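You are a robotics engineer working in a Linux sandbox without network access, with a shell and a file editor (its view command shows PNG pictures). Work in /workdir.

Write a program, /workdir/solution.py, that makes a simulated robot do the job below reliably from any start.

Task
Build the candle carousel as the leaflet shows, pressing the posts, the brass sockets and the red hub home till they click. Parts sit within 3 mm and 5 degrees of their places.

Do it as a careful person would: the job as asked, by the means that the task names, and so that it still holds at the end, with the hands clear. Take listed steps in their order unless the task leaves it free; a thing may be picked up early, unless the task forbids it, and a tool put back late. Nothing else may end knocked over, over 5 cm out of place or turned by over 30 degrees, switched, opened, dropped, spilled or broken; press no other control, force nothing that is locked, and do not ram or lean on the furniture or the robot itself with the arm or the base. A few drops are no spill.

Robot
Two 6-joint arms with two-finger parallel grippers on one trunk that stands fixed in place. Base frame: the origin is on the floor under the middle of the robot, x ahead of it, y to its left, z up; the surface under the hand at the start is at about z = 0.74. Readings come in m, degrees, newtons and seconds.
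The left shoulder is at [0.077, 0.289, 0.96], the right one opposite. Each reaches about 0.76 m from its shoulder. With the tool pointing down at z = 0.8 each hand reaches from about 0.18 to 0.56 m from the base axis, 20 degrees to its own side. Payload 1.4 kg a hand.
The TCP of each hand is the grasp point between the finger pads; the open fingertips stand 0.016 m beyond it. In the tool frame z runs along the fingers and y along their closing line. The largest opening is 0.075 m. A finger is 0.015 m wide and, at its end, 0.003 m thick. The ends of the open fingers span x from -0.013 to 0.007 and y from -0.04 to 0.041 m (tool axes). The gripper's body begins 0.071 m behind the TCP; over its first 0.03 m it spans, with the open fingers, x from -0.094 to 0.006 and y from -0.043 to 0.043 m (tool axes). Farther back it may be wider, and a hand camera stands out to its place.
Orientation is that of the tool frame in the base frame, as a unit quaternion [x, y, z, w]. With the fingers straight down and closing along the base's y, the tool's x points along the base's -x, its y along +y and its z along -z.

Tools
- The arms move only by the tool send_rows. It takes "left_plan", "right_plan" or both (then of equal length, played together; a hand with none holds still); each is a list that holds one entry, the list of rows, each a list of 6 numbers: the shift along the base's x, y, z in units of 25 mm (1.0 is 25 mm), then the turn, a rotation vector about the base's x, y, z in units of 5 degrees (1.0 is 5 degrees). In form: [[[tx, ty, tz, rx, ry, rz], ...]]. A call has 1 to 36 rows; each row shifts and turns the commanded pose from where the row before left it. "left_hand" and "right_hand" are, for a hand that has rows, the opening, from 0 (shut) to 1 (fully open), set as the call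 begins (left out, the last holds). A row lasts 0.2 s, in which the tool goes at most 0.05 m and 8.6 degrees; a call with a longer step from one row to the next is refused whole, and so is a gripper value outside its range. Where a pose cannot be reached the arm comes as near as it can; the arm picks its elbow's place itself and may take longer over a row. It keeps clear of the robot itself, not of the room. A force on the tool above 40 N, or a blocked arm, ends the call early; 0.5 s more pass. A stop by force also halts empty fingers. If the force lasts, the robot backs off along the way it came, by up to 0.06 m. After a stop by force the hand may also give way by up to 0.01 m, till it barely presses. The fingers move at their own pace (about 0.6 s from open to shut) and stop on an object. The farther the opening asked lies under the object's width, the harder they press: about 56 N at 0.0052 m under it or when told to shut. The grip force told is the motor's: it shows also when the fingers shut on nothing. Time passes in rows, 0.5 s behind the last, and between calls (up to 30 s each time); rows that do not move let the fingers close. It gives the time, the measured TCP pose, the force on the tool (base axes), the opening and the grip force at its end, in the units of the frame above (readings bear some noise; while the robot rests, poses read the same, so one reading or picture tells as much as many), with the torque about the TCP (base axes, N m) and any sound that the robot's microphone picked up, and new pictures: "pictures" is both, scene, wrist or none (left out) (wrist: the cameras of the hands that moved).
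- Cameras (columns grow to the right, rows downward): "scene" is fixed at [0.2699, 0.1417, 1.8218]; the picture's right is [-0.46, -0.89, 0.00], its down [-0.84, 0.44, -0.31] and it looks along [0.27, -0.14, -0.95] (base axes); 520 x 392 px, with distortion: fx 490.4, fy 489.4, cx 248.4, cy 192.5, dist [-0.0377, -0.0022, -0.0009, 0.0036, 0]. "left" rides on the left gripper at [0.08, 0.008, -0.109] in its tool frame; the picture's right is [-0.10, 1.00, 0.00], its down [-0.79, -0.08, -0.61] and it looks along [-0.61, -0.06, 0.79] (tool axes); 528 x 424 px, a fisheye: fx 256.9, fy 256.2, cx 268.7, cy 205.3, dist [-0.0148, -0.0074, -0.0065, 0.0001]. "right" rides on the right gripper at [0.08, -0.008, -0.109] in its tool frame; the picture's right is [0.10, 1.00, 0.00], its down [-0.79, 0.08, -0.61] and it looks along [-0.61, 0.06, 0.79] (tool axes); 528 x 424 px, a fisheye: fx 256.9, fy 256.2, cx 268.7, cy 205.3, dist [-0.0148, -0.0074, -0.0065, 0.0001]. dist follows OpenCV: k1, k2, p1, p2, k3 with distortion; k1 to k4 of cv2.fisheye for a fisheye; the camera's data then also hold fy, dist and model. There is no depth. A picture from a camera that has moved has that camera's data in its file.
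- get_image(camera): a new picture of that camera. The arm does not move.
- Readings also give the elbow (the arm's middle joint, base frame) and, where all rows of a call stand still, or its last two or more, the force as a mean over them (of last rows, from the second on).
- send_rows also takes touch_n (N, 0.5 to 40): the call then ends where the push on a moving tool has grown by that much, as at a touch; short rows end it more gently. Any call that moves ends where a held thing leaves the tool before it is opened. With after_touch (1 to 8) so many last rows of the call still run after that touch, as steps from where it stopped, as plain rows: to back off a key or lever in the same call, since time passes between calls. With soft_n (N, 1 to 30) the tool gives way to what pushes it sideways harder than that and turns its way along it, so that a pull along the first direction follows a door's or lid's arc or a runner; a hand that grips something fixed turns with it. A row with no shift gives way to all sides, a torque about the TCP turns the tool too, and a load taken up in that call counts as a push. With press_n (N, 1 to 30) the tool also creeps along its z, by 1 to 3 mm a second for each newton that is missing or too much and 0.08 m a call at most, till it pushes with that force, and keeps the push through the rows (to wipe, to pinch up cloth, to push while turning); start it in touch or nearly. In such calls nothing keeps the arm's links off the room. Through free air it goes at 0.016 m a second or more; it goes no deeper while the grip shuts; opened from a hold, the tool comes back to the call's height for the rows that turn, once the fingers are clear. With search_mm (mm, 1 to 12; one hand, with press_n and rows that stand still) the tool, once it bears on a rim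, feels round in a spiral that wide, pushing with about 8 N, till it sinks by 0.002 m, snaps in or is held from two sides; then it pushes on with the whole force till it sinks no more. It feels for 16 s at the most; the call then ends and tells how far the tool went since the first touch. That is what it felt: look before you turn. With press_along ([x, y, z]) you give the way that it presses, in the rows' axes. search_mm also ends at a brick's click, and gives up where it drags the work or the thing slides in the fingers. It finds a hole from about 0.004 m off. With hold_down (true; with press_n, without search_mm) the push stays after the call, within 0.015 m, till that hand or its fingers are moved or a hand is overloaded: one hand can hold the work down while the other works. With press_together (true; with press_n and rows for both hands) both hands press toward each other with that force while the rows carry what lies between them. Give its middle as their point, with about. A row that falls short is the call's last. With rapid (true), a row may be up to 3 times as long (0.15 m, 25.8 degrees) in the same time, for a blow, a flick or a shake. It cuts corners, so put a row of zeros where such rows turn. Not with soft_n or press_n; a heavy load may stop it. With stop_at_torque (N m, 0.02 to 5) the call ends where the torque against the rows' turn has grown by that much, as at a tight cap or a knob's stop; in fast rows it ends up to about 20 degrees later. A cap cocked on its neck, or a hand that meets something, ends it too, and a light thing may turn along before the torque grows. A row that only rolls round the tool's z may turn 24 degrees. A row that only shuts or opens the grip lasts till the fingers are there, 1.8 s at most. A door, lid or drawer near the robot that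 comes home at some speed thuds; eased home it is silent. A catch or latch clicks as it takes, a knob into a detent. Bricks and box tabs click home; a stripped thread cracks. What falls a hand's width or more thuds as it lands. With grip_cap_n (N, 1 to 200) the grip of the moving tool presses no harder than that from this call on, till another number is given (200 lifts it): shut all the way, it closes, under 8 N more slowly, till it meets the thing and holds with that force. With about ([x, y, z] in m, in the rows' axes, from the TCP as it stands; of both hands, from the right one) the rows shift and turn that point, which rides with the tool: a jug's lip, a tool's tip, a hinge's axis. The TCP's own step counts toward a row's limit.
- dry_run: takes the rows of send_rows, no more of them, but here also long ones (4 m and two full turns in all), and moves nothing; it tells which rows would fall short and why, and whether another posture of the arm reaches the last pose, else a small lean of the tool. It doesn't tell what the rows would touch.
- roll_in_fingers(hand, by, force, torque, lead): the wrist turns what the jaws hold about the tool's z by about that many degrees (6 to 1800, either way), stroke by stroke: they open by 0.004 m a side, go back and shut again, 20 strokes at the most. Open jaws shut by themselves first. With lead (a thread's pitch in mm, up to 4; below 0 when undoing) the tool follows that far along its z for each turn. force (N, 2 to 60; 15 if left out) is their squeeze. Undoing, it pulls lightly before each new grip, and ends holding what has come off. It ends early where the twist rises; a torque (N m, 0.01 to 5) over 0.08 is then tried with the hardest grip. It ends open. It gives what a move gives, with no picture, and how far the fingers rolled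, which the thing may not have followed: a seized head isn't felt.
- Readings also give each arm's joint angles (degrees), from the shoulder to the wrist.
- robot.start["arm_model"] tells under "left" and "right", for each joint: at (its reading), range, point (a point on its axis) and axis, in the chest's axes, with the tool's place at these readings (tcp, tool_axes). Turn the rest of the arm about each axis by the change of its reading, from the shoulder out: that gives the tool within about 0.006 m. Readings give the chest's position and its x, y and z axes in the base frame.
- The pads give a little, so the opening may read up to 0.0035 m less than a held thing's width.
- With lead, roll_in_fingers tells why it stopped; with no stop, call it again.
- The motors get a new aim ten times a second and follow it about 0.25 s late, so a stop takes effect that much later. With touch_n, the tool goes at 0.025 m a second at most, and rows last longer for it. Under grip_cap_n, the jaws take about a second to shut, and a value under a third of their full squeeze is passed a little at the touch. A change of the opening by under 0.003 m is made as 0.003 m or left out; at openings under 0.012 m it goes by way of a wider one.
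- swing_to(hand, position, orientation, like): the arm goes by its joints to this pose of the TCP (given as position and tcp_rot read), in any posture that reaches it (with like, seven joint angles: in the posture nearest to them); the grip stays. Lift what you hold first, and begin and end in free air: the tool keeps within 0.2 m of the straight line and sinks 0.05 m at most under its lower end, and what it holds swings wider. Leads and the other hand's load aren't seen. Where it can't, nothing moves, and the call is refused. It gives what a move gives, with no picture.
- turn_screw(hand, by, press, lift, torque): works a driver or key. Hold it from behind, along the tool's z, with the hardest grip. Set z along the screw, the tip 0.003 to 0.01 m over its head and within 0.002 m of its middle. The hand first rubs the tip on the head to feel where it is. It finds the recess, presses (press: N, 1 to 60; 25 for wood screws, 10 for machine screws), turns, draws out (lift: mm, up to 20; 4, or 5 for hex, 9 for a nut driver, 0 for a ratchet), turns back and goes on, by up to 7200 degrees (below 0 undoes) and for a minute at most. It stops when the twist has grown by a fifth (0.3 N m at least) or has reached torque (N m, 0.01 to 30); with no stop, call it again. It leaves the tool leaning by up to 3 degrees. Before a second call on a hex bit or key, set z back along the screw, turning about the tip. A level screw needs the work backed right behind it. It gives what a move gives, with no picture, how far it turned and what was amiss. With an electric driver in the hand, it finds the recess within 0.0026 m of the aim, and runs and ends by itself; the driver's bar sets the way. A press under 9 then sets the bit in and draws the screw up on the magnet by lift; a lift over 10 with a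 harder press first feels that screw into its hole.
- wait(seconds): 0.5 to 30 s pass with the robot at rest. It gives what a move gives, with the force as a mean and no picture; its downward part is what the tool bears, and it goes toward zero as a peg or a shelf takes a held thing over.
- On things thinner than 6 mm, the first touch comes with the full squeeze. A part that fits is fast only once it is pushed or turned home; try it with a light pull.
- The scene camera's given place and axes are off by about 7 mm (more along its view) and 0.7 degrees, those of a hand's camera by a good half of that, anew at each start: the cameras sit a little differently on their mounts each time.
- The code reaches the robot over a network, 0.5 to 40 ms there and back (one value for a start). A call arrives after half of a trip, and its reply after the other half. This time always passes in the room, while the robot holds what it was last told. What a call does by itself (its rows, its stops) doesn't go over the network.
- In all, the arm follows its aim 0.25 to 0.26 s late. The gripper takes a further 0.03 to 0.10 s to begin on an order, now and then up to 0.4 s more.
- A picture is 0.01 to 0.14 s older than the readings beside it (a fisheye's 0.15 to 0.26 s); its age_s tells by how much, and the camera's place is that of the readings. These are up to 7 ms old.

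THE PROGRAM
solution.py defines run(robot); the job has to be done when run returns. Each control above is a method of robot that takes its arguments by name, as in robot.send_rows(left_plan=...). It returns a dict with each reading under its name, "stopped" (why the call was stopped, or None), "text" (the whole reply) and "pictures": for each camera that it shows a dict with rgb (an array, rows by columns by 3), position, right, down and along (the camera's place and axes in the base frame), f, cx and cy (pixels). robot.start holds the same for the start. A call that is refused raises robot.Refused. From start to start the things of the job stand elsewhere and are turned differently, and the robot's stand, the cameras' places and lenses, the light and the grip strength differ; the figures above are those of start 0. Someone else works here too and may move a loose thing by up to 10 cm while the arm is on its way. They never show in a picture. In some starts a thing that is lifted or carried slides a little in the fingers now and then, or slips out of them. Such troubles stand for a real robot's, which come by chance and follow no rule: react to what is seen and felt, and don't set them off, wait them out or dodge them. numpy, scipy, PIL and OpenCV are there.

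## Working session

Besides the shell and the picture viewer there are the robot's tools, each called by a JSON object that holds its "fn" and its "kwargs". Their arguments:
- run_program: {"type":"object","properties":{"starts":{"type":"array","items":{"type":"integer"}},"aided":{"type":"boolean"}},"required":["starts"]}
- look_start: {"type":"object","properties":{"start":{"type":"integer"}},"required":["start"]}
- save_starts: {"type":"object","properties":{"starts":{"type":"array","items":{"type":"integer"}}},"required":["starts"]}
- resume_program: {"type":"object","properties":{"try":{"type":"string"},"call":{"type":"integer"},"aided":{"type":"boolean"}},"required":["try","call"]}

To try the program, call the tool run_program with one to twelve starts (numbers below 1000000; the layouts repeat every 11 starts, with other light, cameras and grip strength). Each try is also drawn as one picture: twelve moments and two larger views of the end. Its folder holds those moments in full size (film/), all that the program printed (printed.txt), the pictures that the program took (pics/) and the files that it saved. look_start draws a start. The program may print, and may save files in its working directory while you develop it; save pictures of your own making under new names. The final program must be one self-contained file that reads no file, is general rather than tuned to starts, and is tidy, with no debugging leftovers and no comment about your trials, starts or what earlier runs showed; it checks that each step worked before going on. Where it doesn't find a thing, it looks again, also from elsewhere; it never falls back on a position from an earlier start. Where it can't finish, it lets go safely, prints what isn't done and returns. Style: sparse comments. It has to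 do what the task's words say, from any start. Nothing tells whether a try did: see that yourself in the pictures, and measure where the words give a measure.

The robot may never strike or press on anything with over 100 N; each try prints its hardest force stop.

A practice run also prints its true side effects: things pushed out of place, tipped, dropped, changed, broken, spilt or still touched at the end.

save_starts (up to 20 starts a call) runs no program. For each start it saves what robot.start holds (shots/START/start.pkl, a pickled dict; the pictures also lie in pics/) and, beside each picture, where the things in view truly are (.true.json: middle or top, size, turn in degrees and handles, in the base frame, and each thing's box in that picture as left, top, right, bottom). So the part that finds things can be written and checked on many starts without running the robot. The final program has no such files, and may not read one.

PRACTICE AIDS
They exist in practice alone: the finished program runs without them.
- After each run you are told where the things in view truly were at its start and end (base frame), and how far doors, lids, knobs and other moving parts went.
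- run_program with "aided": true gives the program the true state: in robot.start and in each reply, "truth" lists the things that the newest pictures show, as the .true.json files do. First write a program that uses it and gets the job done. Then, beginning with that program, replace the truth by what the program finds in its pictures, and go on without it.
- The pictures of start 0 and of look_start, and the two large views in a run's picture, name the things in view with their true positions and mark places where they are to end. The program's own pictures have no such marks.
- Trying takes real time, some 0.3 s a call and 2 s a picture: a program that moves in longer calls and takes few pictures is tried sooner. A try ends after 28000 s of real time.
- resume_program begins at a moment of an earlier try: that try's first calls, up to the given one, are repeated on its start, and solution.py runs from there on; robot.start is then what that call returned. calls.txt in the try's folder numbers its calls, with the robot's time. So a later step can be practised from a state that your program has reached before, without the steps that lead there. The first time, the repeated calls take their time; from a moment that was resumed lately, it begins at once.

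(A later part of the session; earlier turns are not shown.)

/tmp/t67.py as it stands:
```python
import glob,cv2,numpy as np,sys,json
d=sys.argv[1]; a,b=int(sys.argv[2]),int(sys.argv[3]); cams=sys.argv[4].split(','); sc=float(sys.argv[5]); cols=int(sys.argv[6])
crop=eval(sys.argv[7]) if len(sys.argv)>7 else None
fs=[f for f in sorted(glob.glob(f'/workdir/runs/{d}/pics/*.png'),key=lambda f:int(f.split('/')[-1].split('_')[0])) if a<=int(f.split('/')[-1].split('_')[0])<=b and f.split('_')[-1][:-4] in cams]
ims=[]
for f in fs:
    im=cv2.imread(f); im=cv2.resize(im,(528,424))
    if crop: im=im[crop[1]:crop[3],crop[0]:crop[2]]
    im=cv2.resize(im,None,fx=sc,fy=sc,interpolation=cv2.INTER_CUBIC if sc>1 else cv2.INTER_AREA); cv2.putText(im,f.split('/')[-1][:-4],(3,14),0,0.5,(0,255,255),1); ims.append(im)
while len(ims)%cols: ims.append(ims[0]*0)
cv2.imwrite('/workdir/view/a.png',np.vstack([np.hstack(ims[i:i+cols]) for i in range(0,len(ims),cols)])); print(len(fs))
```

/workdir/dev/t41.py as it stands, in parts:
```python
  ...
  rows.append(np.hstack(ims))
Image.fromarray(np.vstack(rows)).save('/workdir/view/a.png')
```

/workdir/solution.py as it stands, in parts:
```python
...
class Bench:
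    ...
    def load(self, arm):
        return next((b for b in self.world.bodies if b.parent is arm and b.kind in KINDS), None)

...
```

View /workdir/view/r708.png

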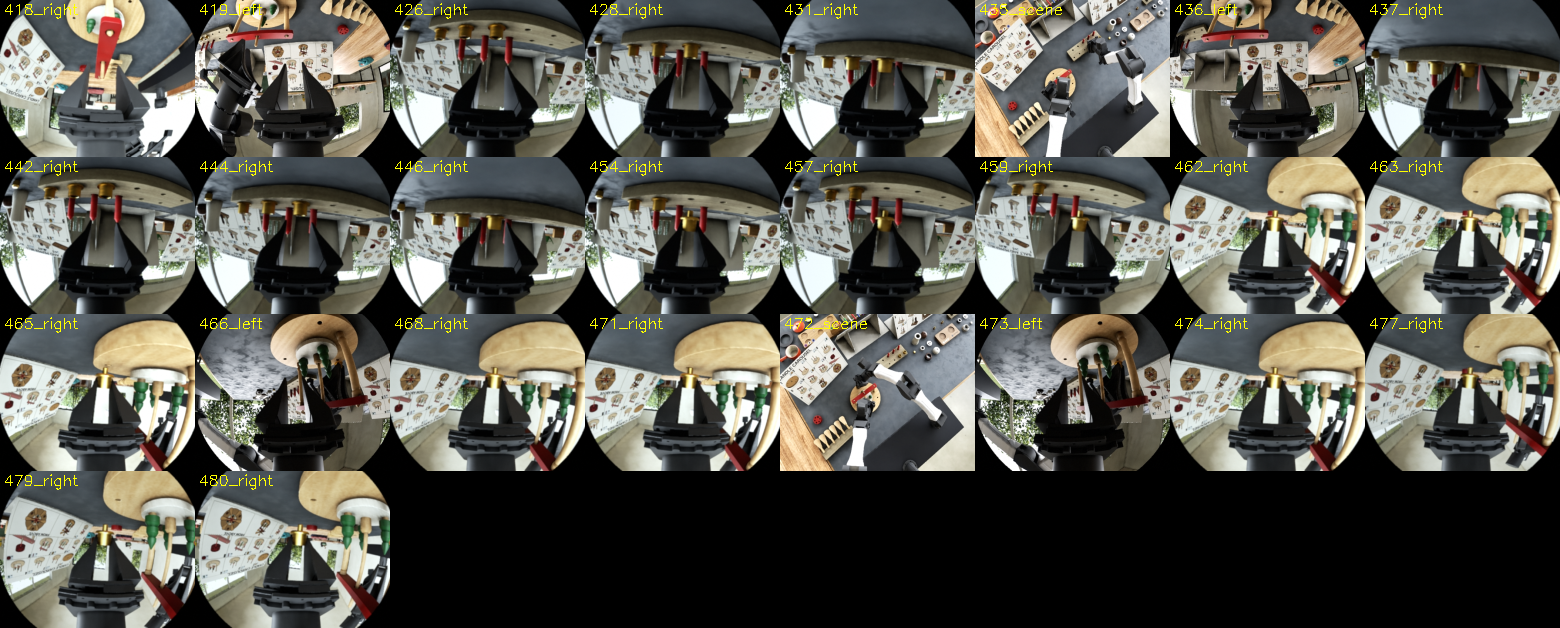

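```bash
cd /workdir; python3 /tmp/t67.py 055_start708 426 446 right 1.6 4 "(150,40,390,240)"; cp view/a.png view/r708b.png; python3 /tmp/t67.py 055_start708 590 720 right 0.37 8; cp view/a.png view/r708c.png; python3 - <<'E'
import cv2,numpy as np
ims=[cv2.imread(f'/workdir/view/r{n}.png') for n in (700,703,702,711)]
cv2.imwrite('/workdir/view/rall.png',np.vstack(ims))
E
sed -n '395,450p' runs/055_start708/calls.txt | tr '\n' ';'; cat runs/055_start708/pics/437_right.json | head -c 900
```

```text
7
34
395 599.3 s send_rows;396 599.3 s get_image;397 601.0 s send_rows;398 601.0 s get_image;399 602.9 s send_rows;400 602.9 s get_image;401 604.6 s send_rows;402 605.8 s send_rows;403 606.9 s send_rows;404 608.0 s send_rows;405 608.8 s send_rows;406 609.7 s send_rows;407 611.8 s send_rows;408 611.8 s get_image;409 616.7 s send_rows;410 618.1 s send_rows;411 618.1 s get_image;412 619.7 s send_rows;413 619.8 s get_image;414 625.3 s send_rows;415 625.4 s get_image;416 625.5 s get_image;417 627.9 s send_rows;418 627.9 s get_image;419 628.2 s get_image;420 629.6 s send_rows;421 629.6 s get_image;422 633.5 s send_rows;423 634.3 s send_rows;424 634.3 s get_image;425 634.4 s get_image;426 635.3 s get_image;427 635.6 s get_image;428 640.8 s send_rows;429 642.7 s send_rows;430 643.6 s get_image;431 646.0 s send_rows;432 646.0 s get_image;433 646.2 s get_image;434 648.0 s send_rows;435 648.0 s get_image;436 650.0 s send_rows;437 650.0 s get_image;438 650.3 s get_image;439 651.7 s send_rows;440 652.8 s send_rows;441 654.0 s send_rows;442 655.1 s send_rows;443 656.2 s send_rows;444 656.2 s get_image;445 659.0 s send_rows;446 663.2 s send_rows;447 667.5 s send_rows;448 671.8 s send_rows;449 677.4 s send_rows;450 678.1 s send_rows;{"position": [0.4273, -0.3596, 0.767], "right": [0.1071, 0.9922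, -0.0641], "down": [-0.0614, 0.0709, 0.9956], "along": [0.9923, -0.1027, 0.0685], "f": 256.9, "cx": 268.7, "cy": 205.3, "fy": 256.2, "dist": [-0.0148, -0.0074, -0.0065, 0.0001], "model": "fisheye", "age_s": 0.2}
```

View /workdir/view/r708b.png

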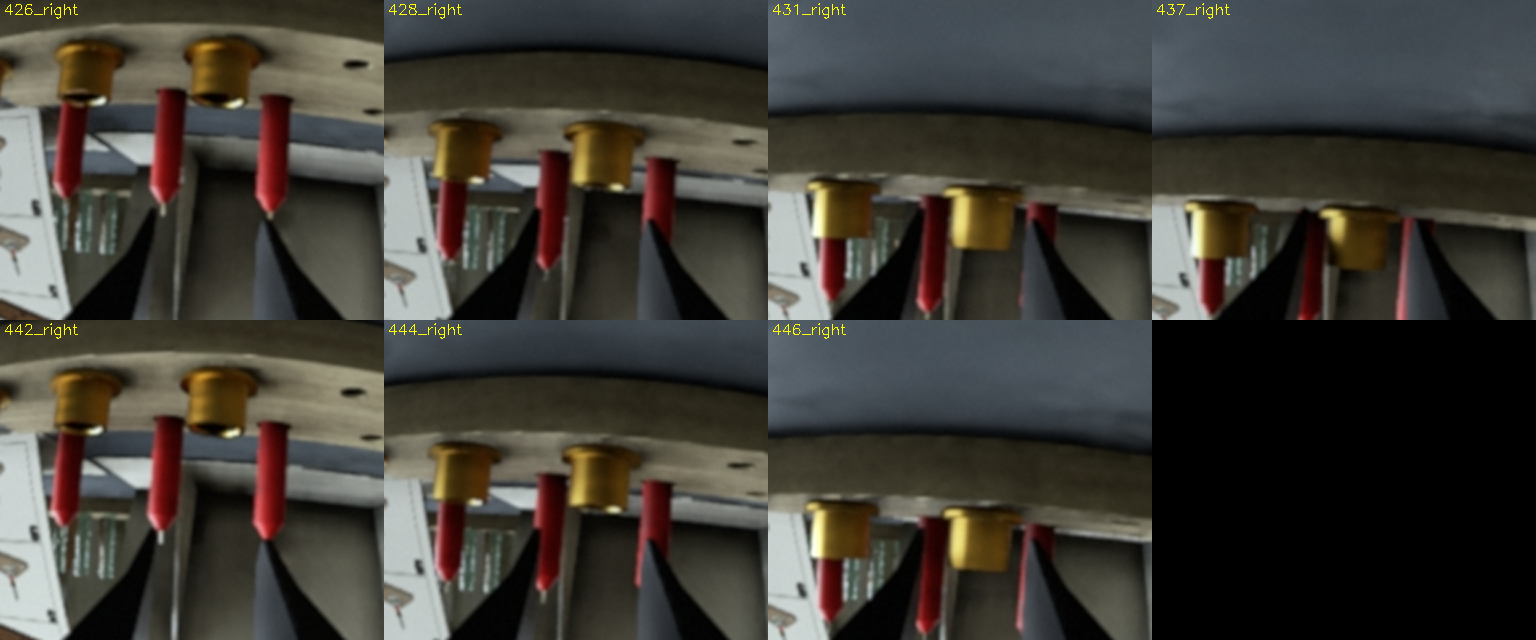

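View /workdir/view/r708c.png

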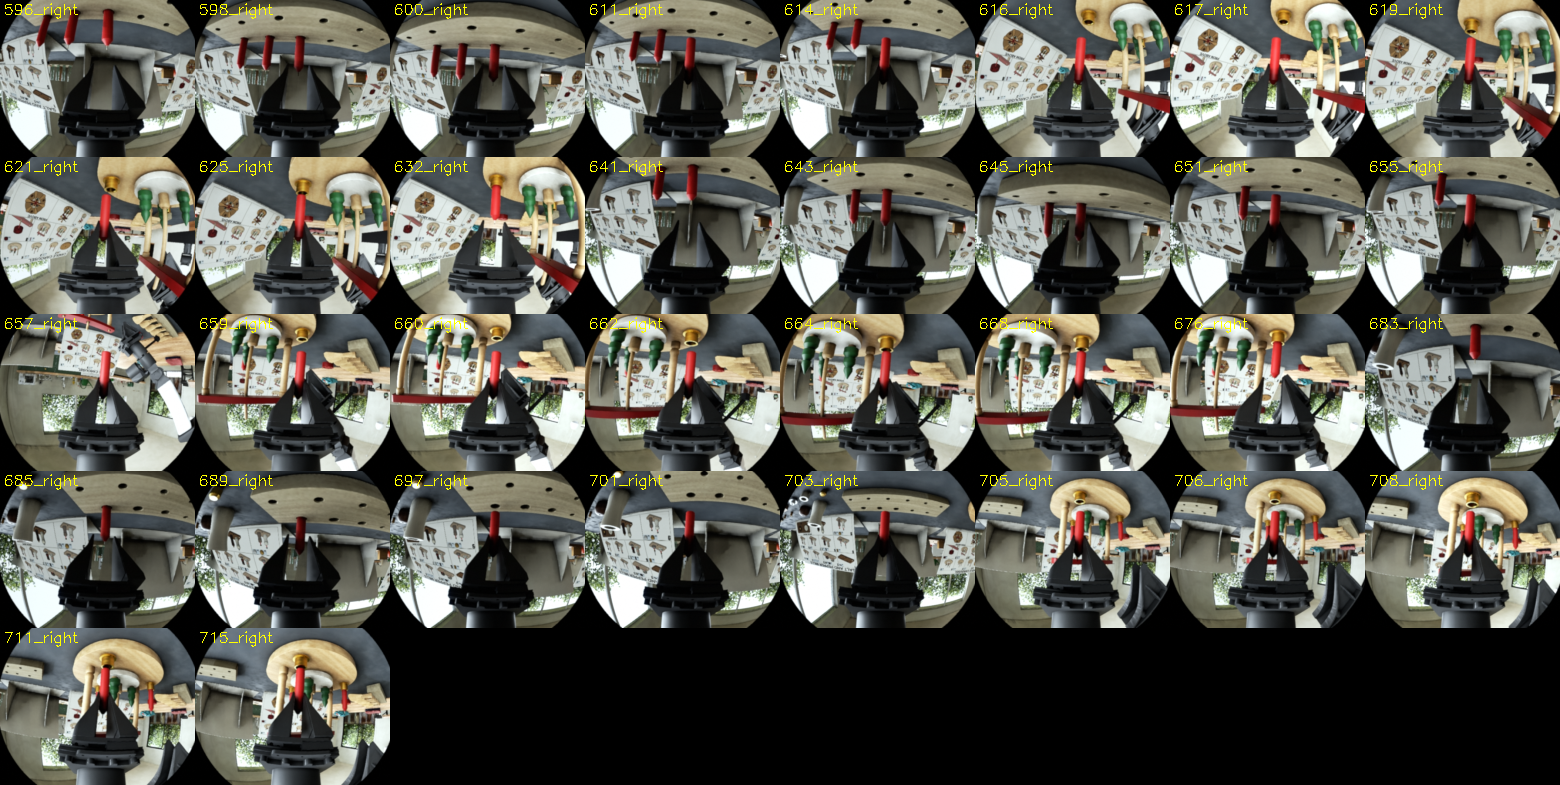

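View /workdir/view/rall.png

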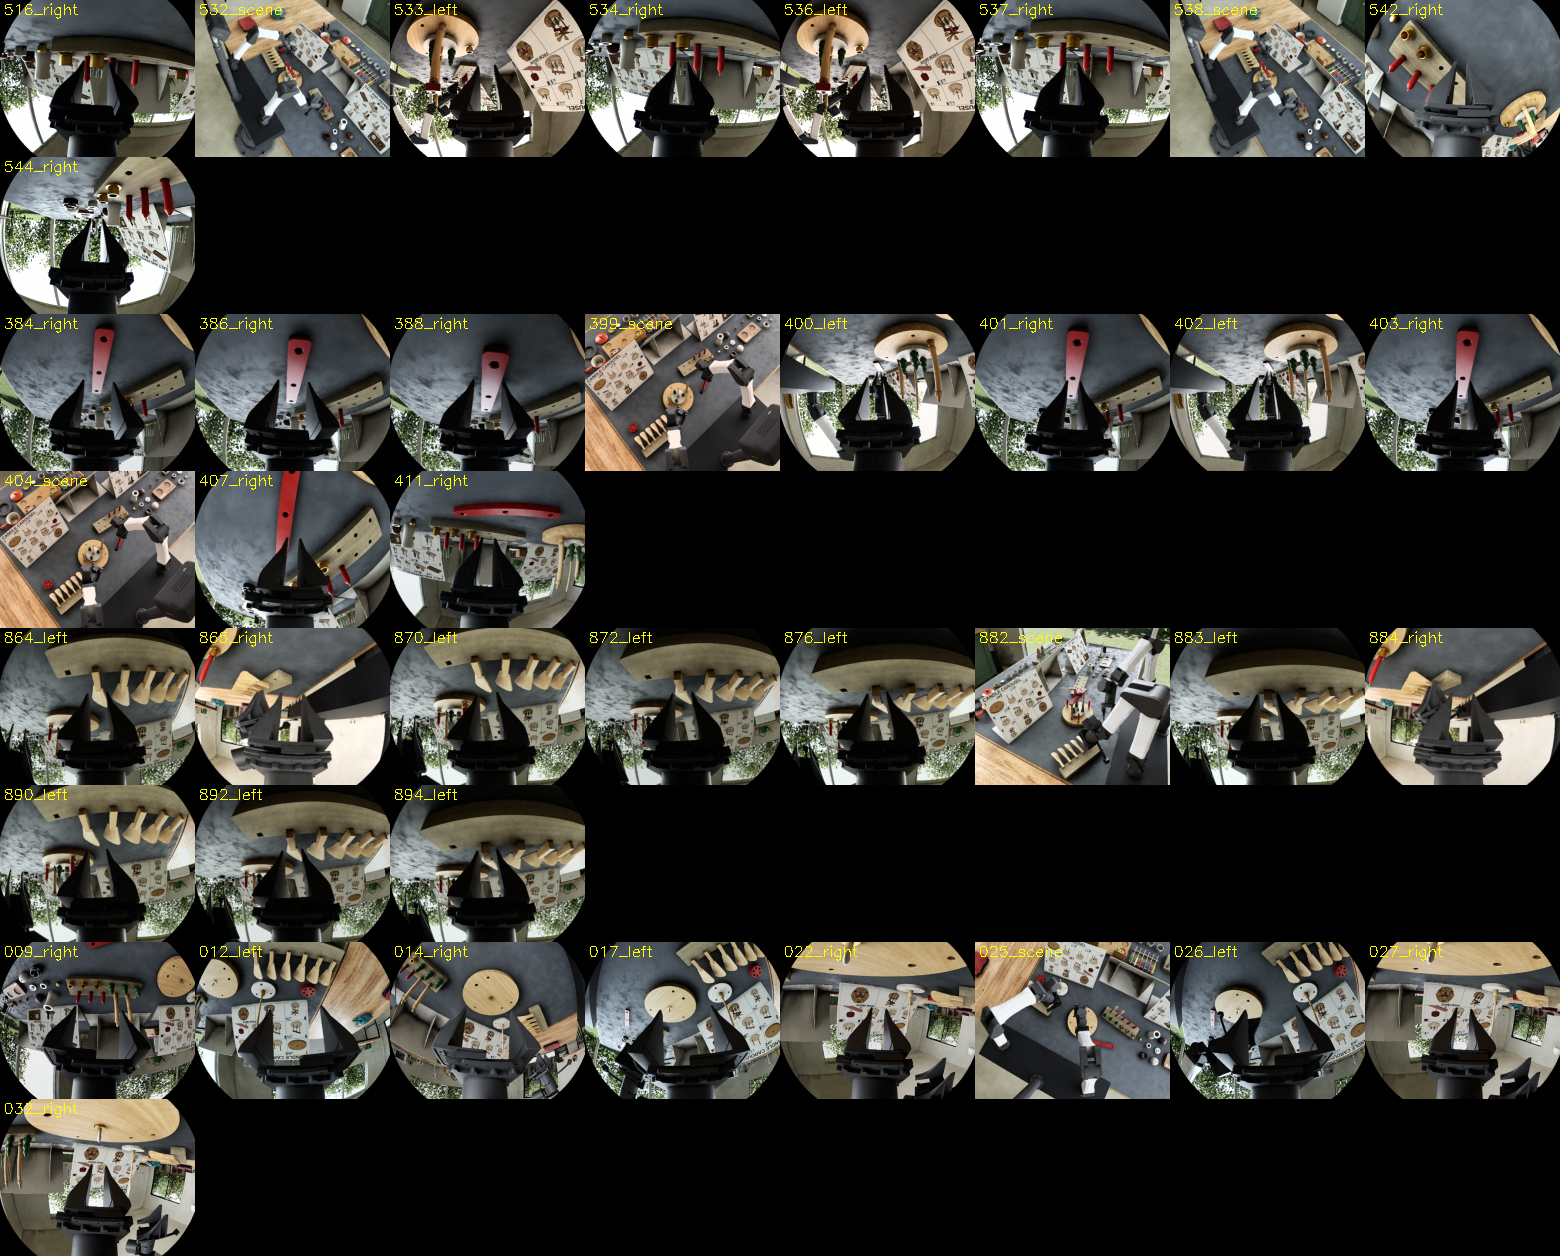

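```bash
cd /workdir; python3 /tmp/t67.py 055_start708 462 480 right 1.6 4 "(150,40,390,240)"; cp view/a.png view/r708d.png; python3 /tmp/t67.py 055_start708 1060 1154 left,right 0.5 6; cp view/a.png view/r708e.png; python3 /tmp/t67.py 055_start700 510 560 right 0.5 6; cp view/a.png view/r700b.png; python3 - <<'E'
import json,glob
for f in sorted(glob.glob('/workdir/runs/055_start708/pics/4[2-8]*_right.json')):
    print(f.split('/')[-1], json.load(open(f))['position'])
E
cmp solution.py runs/055_start708/solution.py && echo same; grep -n -i -E "truth|open\(|pickle|import |debug|trial|start [0-9]|aided|imwrite|print\(" solution.py
```

```text
9
28
11
426_right.json [0.4278, -0.3621, 0.8248]
428_right.json [0.4289, -0.361, 0.7938]
431_right.json [0.4289, -0.361, 0.7725]
437_right.json [0.4273, -0.3596, 0.767]
442_right.json [0.4266, -0.362, 0.8226]
444_right.json [0.4269, -0.3617, 0.7942]
446_right.json [0.4285, -0.3615, 0.7726]
454_right.json [0.4265, -0.3614, 0.8014]
457_right.json [0.4253, -0.3609, 0.8202]
459_right.json [0.4015, -0.3565, 0.8345]
462_right.json [0.5709, -0.1687, 0.8172]
463_right.json [0.5709, -0.1686, 0.8172]
465_right.json [0.5657, -0.1639, 0.7877]
468_right.json [0.5634, -0.1637, 0.7881]
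471_right.json [0.5633, -0.1635, 0.7881]
474_right.json [0.5633, -0.1635, 0.7881]
477_right.json [0.5774, -0.1708, 0.825]
479_right.json [0.5569, -0.1586, 0.8274]
480_right.json [0.5571, -0.1585, 0.8275]
482_right.json [0.5429, -0.1648, 0.8085]
484_right.json [0.543, -0.1628, 0.7976]
same
6:import re
7:from contextlib import contextmanager, suppress
8:from itertools import product
10:import cv2
11:import numpy as np
12:from scipy.sparse.csgraph import dijkstra
13:from scipy.spatial import ConvexHull
14:from scipy.spatial.transform import Rotation
2386:        print('Gave up:', trouble)
2389:    print('Not fitted: ' + ', '.join(undone) if undone else 'The carousel is built.')
```

View /workdir/view/r708d.png

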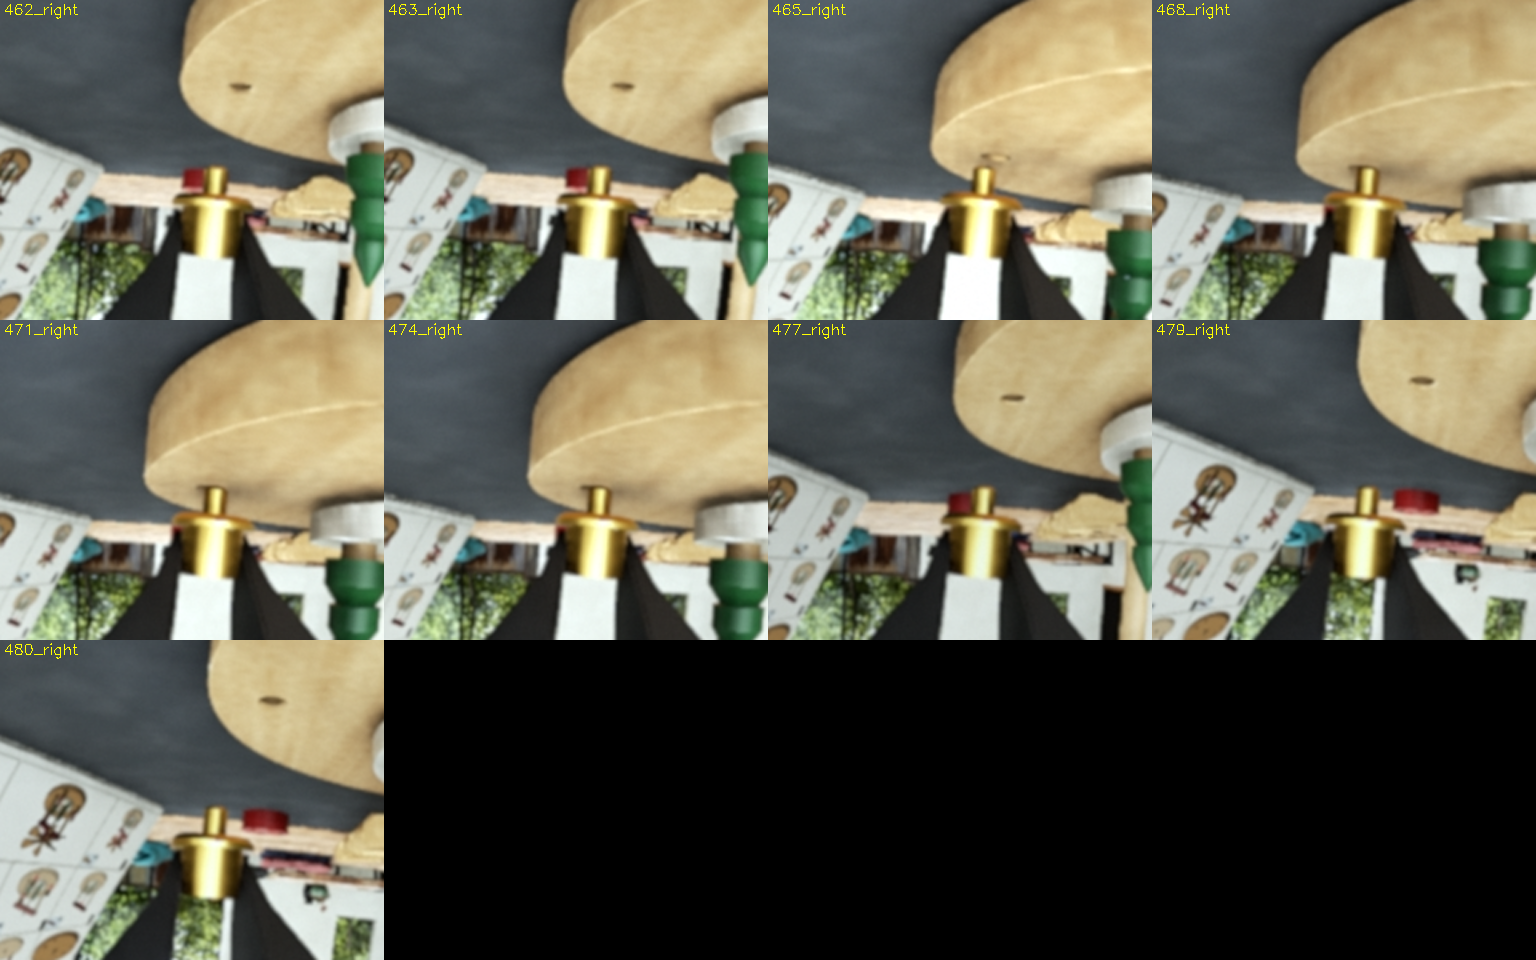

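View /workdir/view/r708e.png

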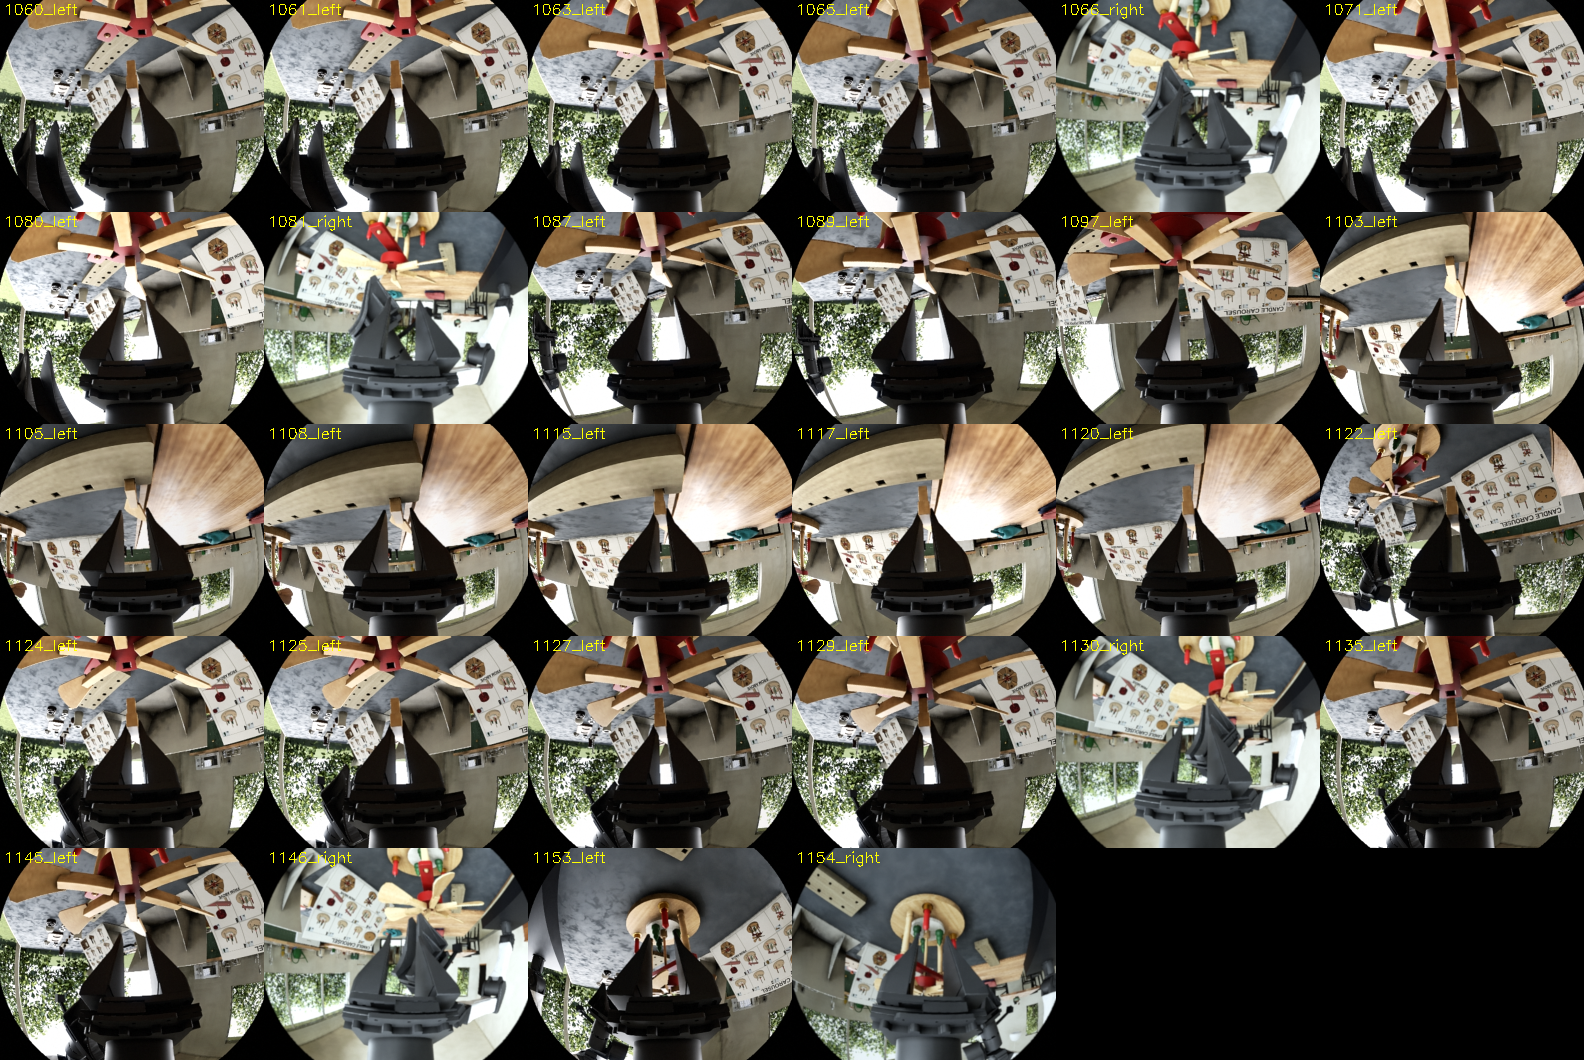

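View /workdir/view/r700b.png

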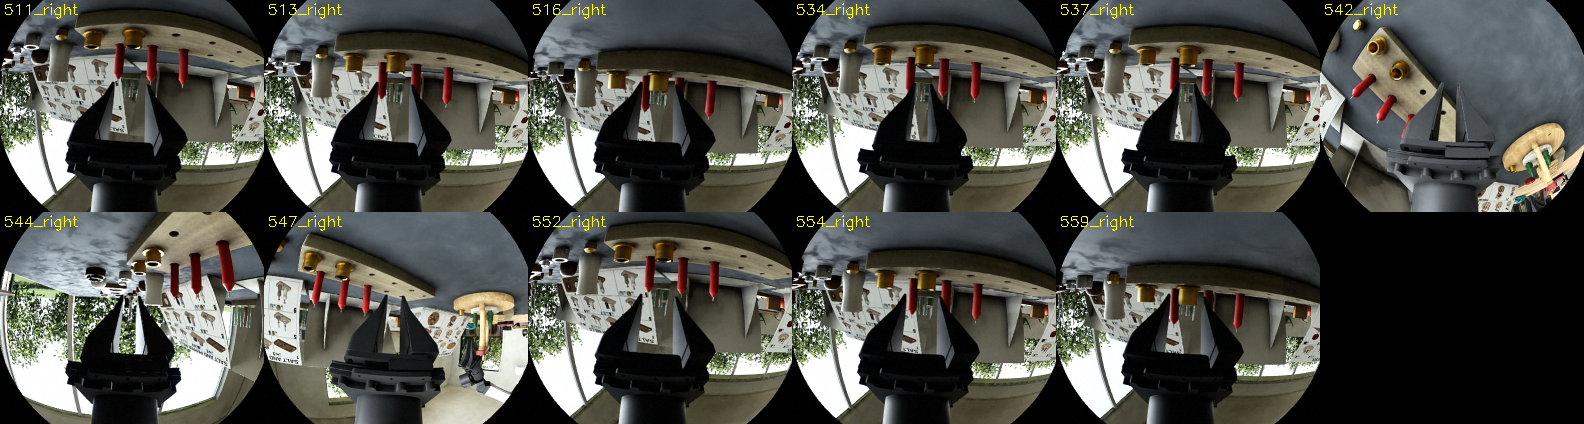

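```bash
cd /workdir; python3 - <<'E'
import cv2,numpy as np,json,glob,sys
d='/workdir/runs/055_start708/pics/'
P=np.array([0.561,-0.027,0.80])
def proj(c):
    v=P-np.array(c['position']); x,y,z=v@c['right'],v@c['down'],v@c['along']
    if c.get('model')=='fisheye':
        r=np.hypot(x,y); t=np.arctan2(r,z); return c['cx']+c['f']*t*x/r, c['cy']+c['f']*t*y/r
    return c['cx']+c['f']*x/z, c['cy']+c['f']*y/z
out=[]
fs=sorted(glob.glob(d+'*.png'),key=lambda f:int(f.split('/')[-1].split('_')[0]))
for f in fs[::-1]:
    c=json.load(open(f[:-4]+'.json')); u,v=proj(c); im=cv2.imread(f)
    if 25<u<im.shape[1]-25 and 15<v<im.shape[0]-25:
        p=cv2.copyMakeBorder(im,60,60,60,60,0)[int(v):int(v)+120,int(u):int(u)+120]
        p=cv2.resize(p,None,fx=2.6,fy=2.6,interpolation=cv2.INTER_CUBIC); cv2.putText(p,f.split('/')[-1][:-4],(3,14),0,0.5,(0,255,255),1); out.append(p)
    if len(out)==15: break
cv2.imwrite('/workdir/view/a.png',np.vstack([np.hstack(out[i:i+5]) for i in range(0,15,5)]))
E
```

```text
(no output)
```

View /workdir/view/a.png

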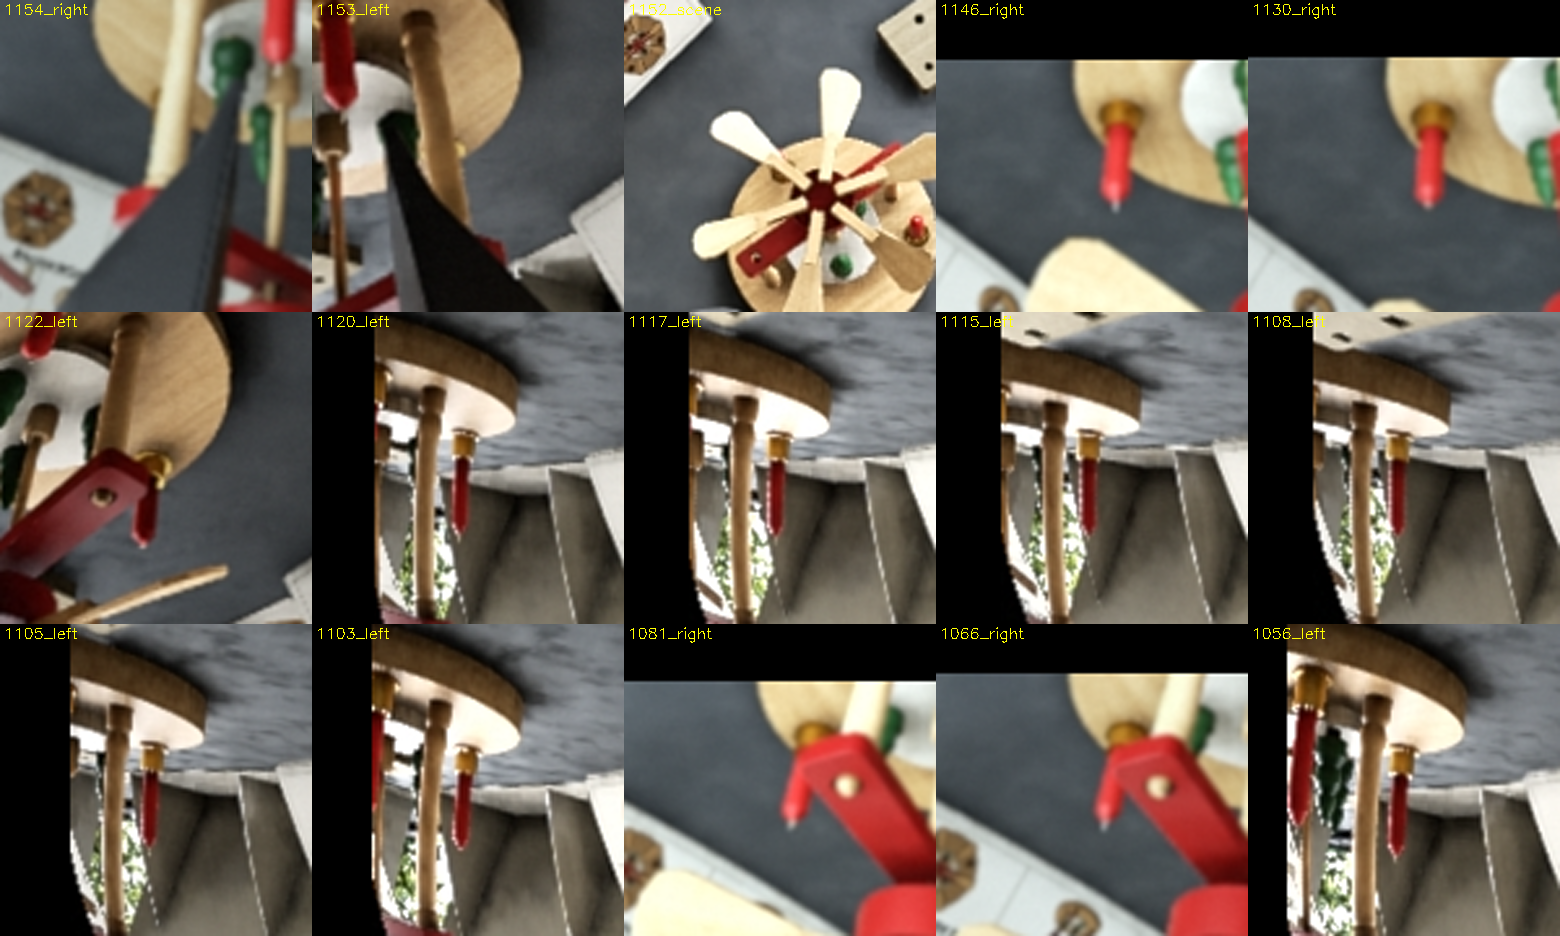

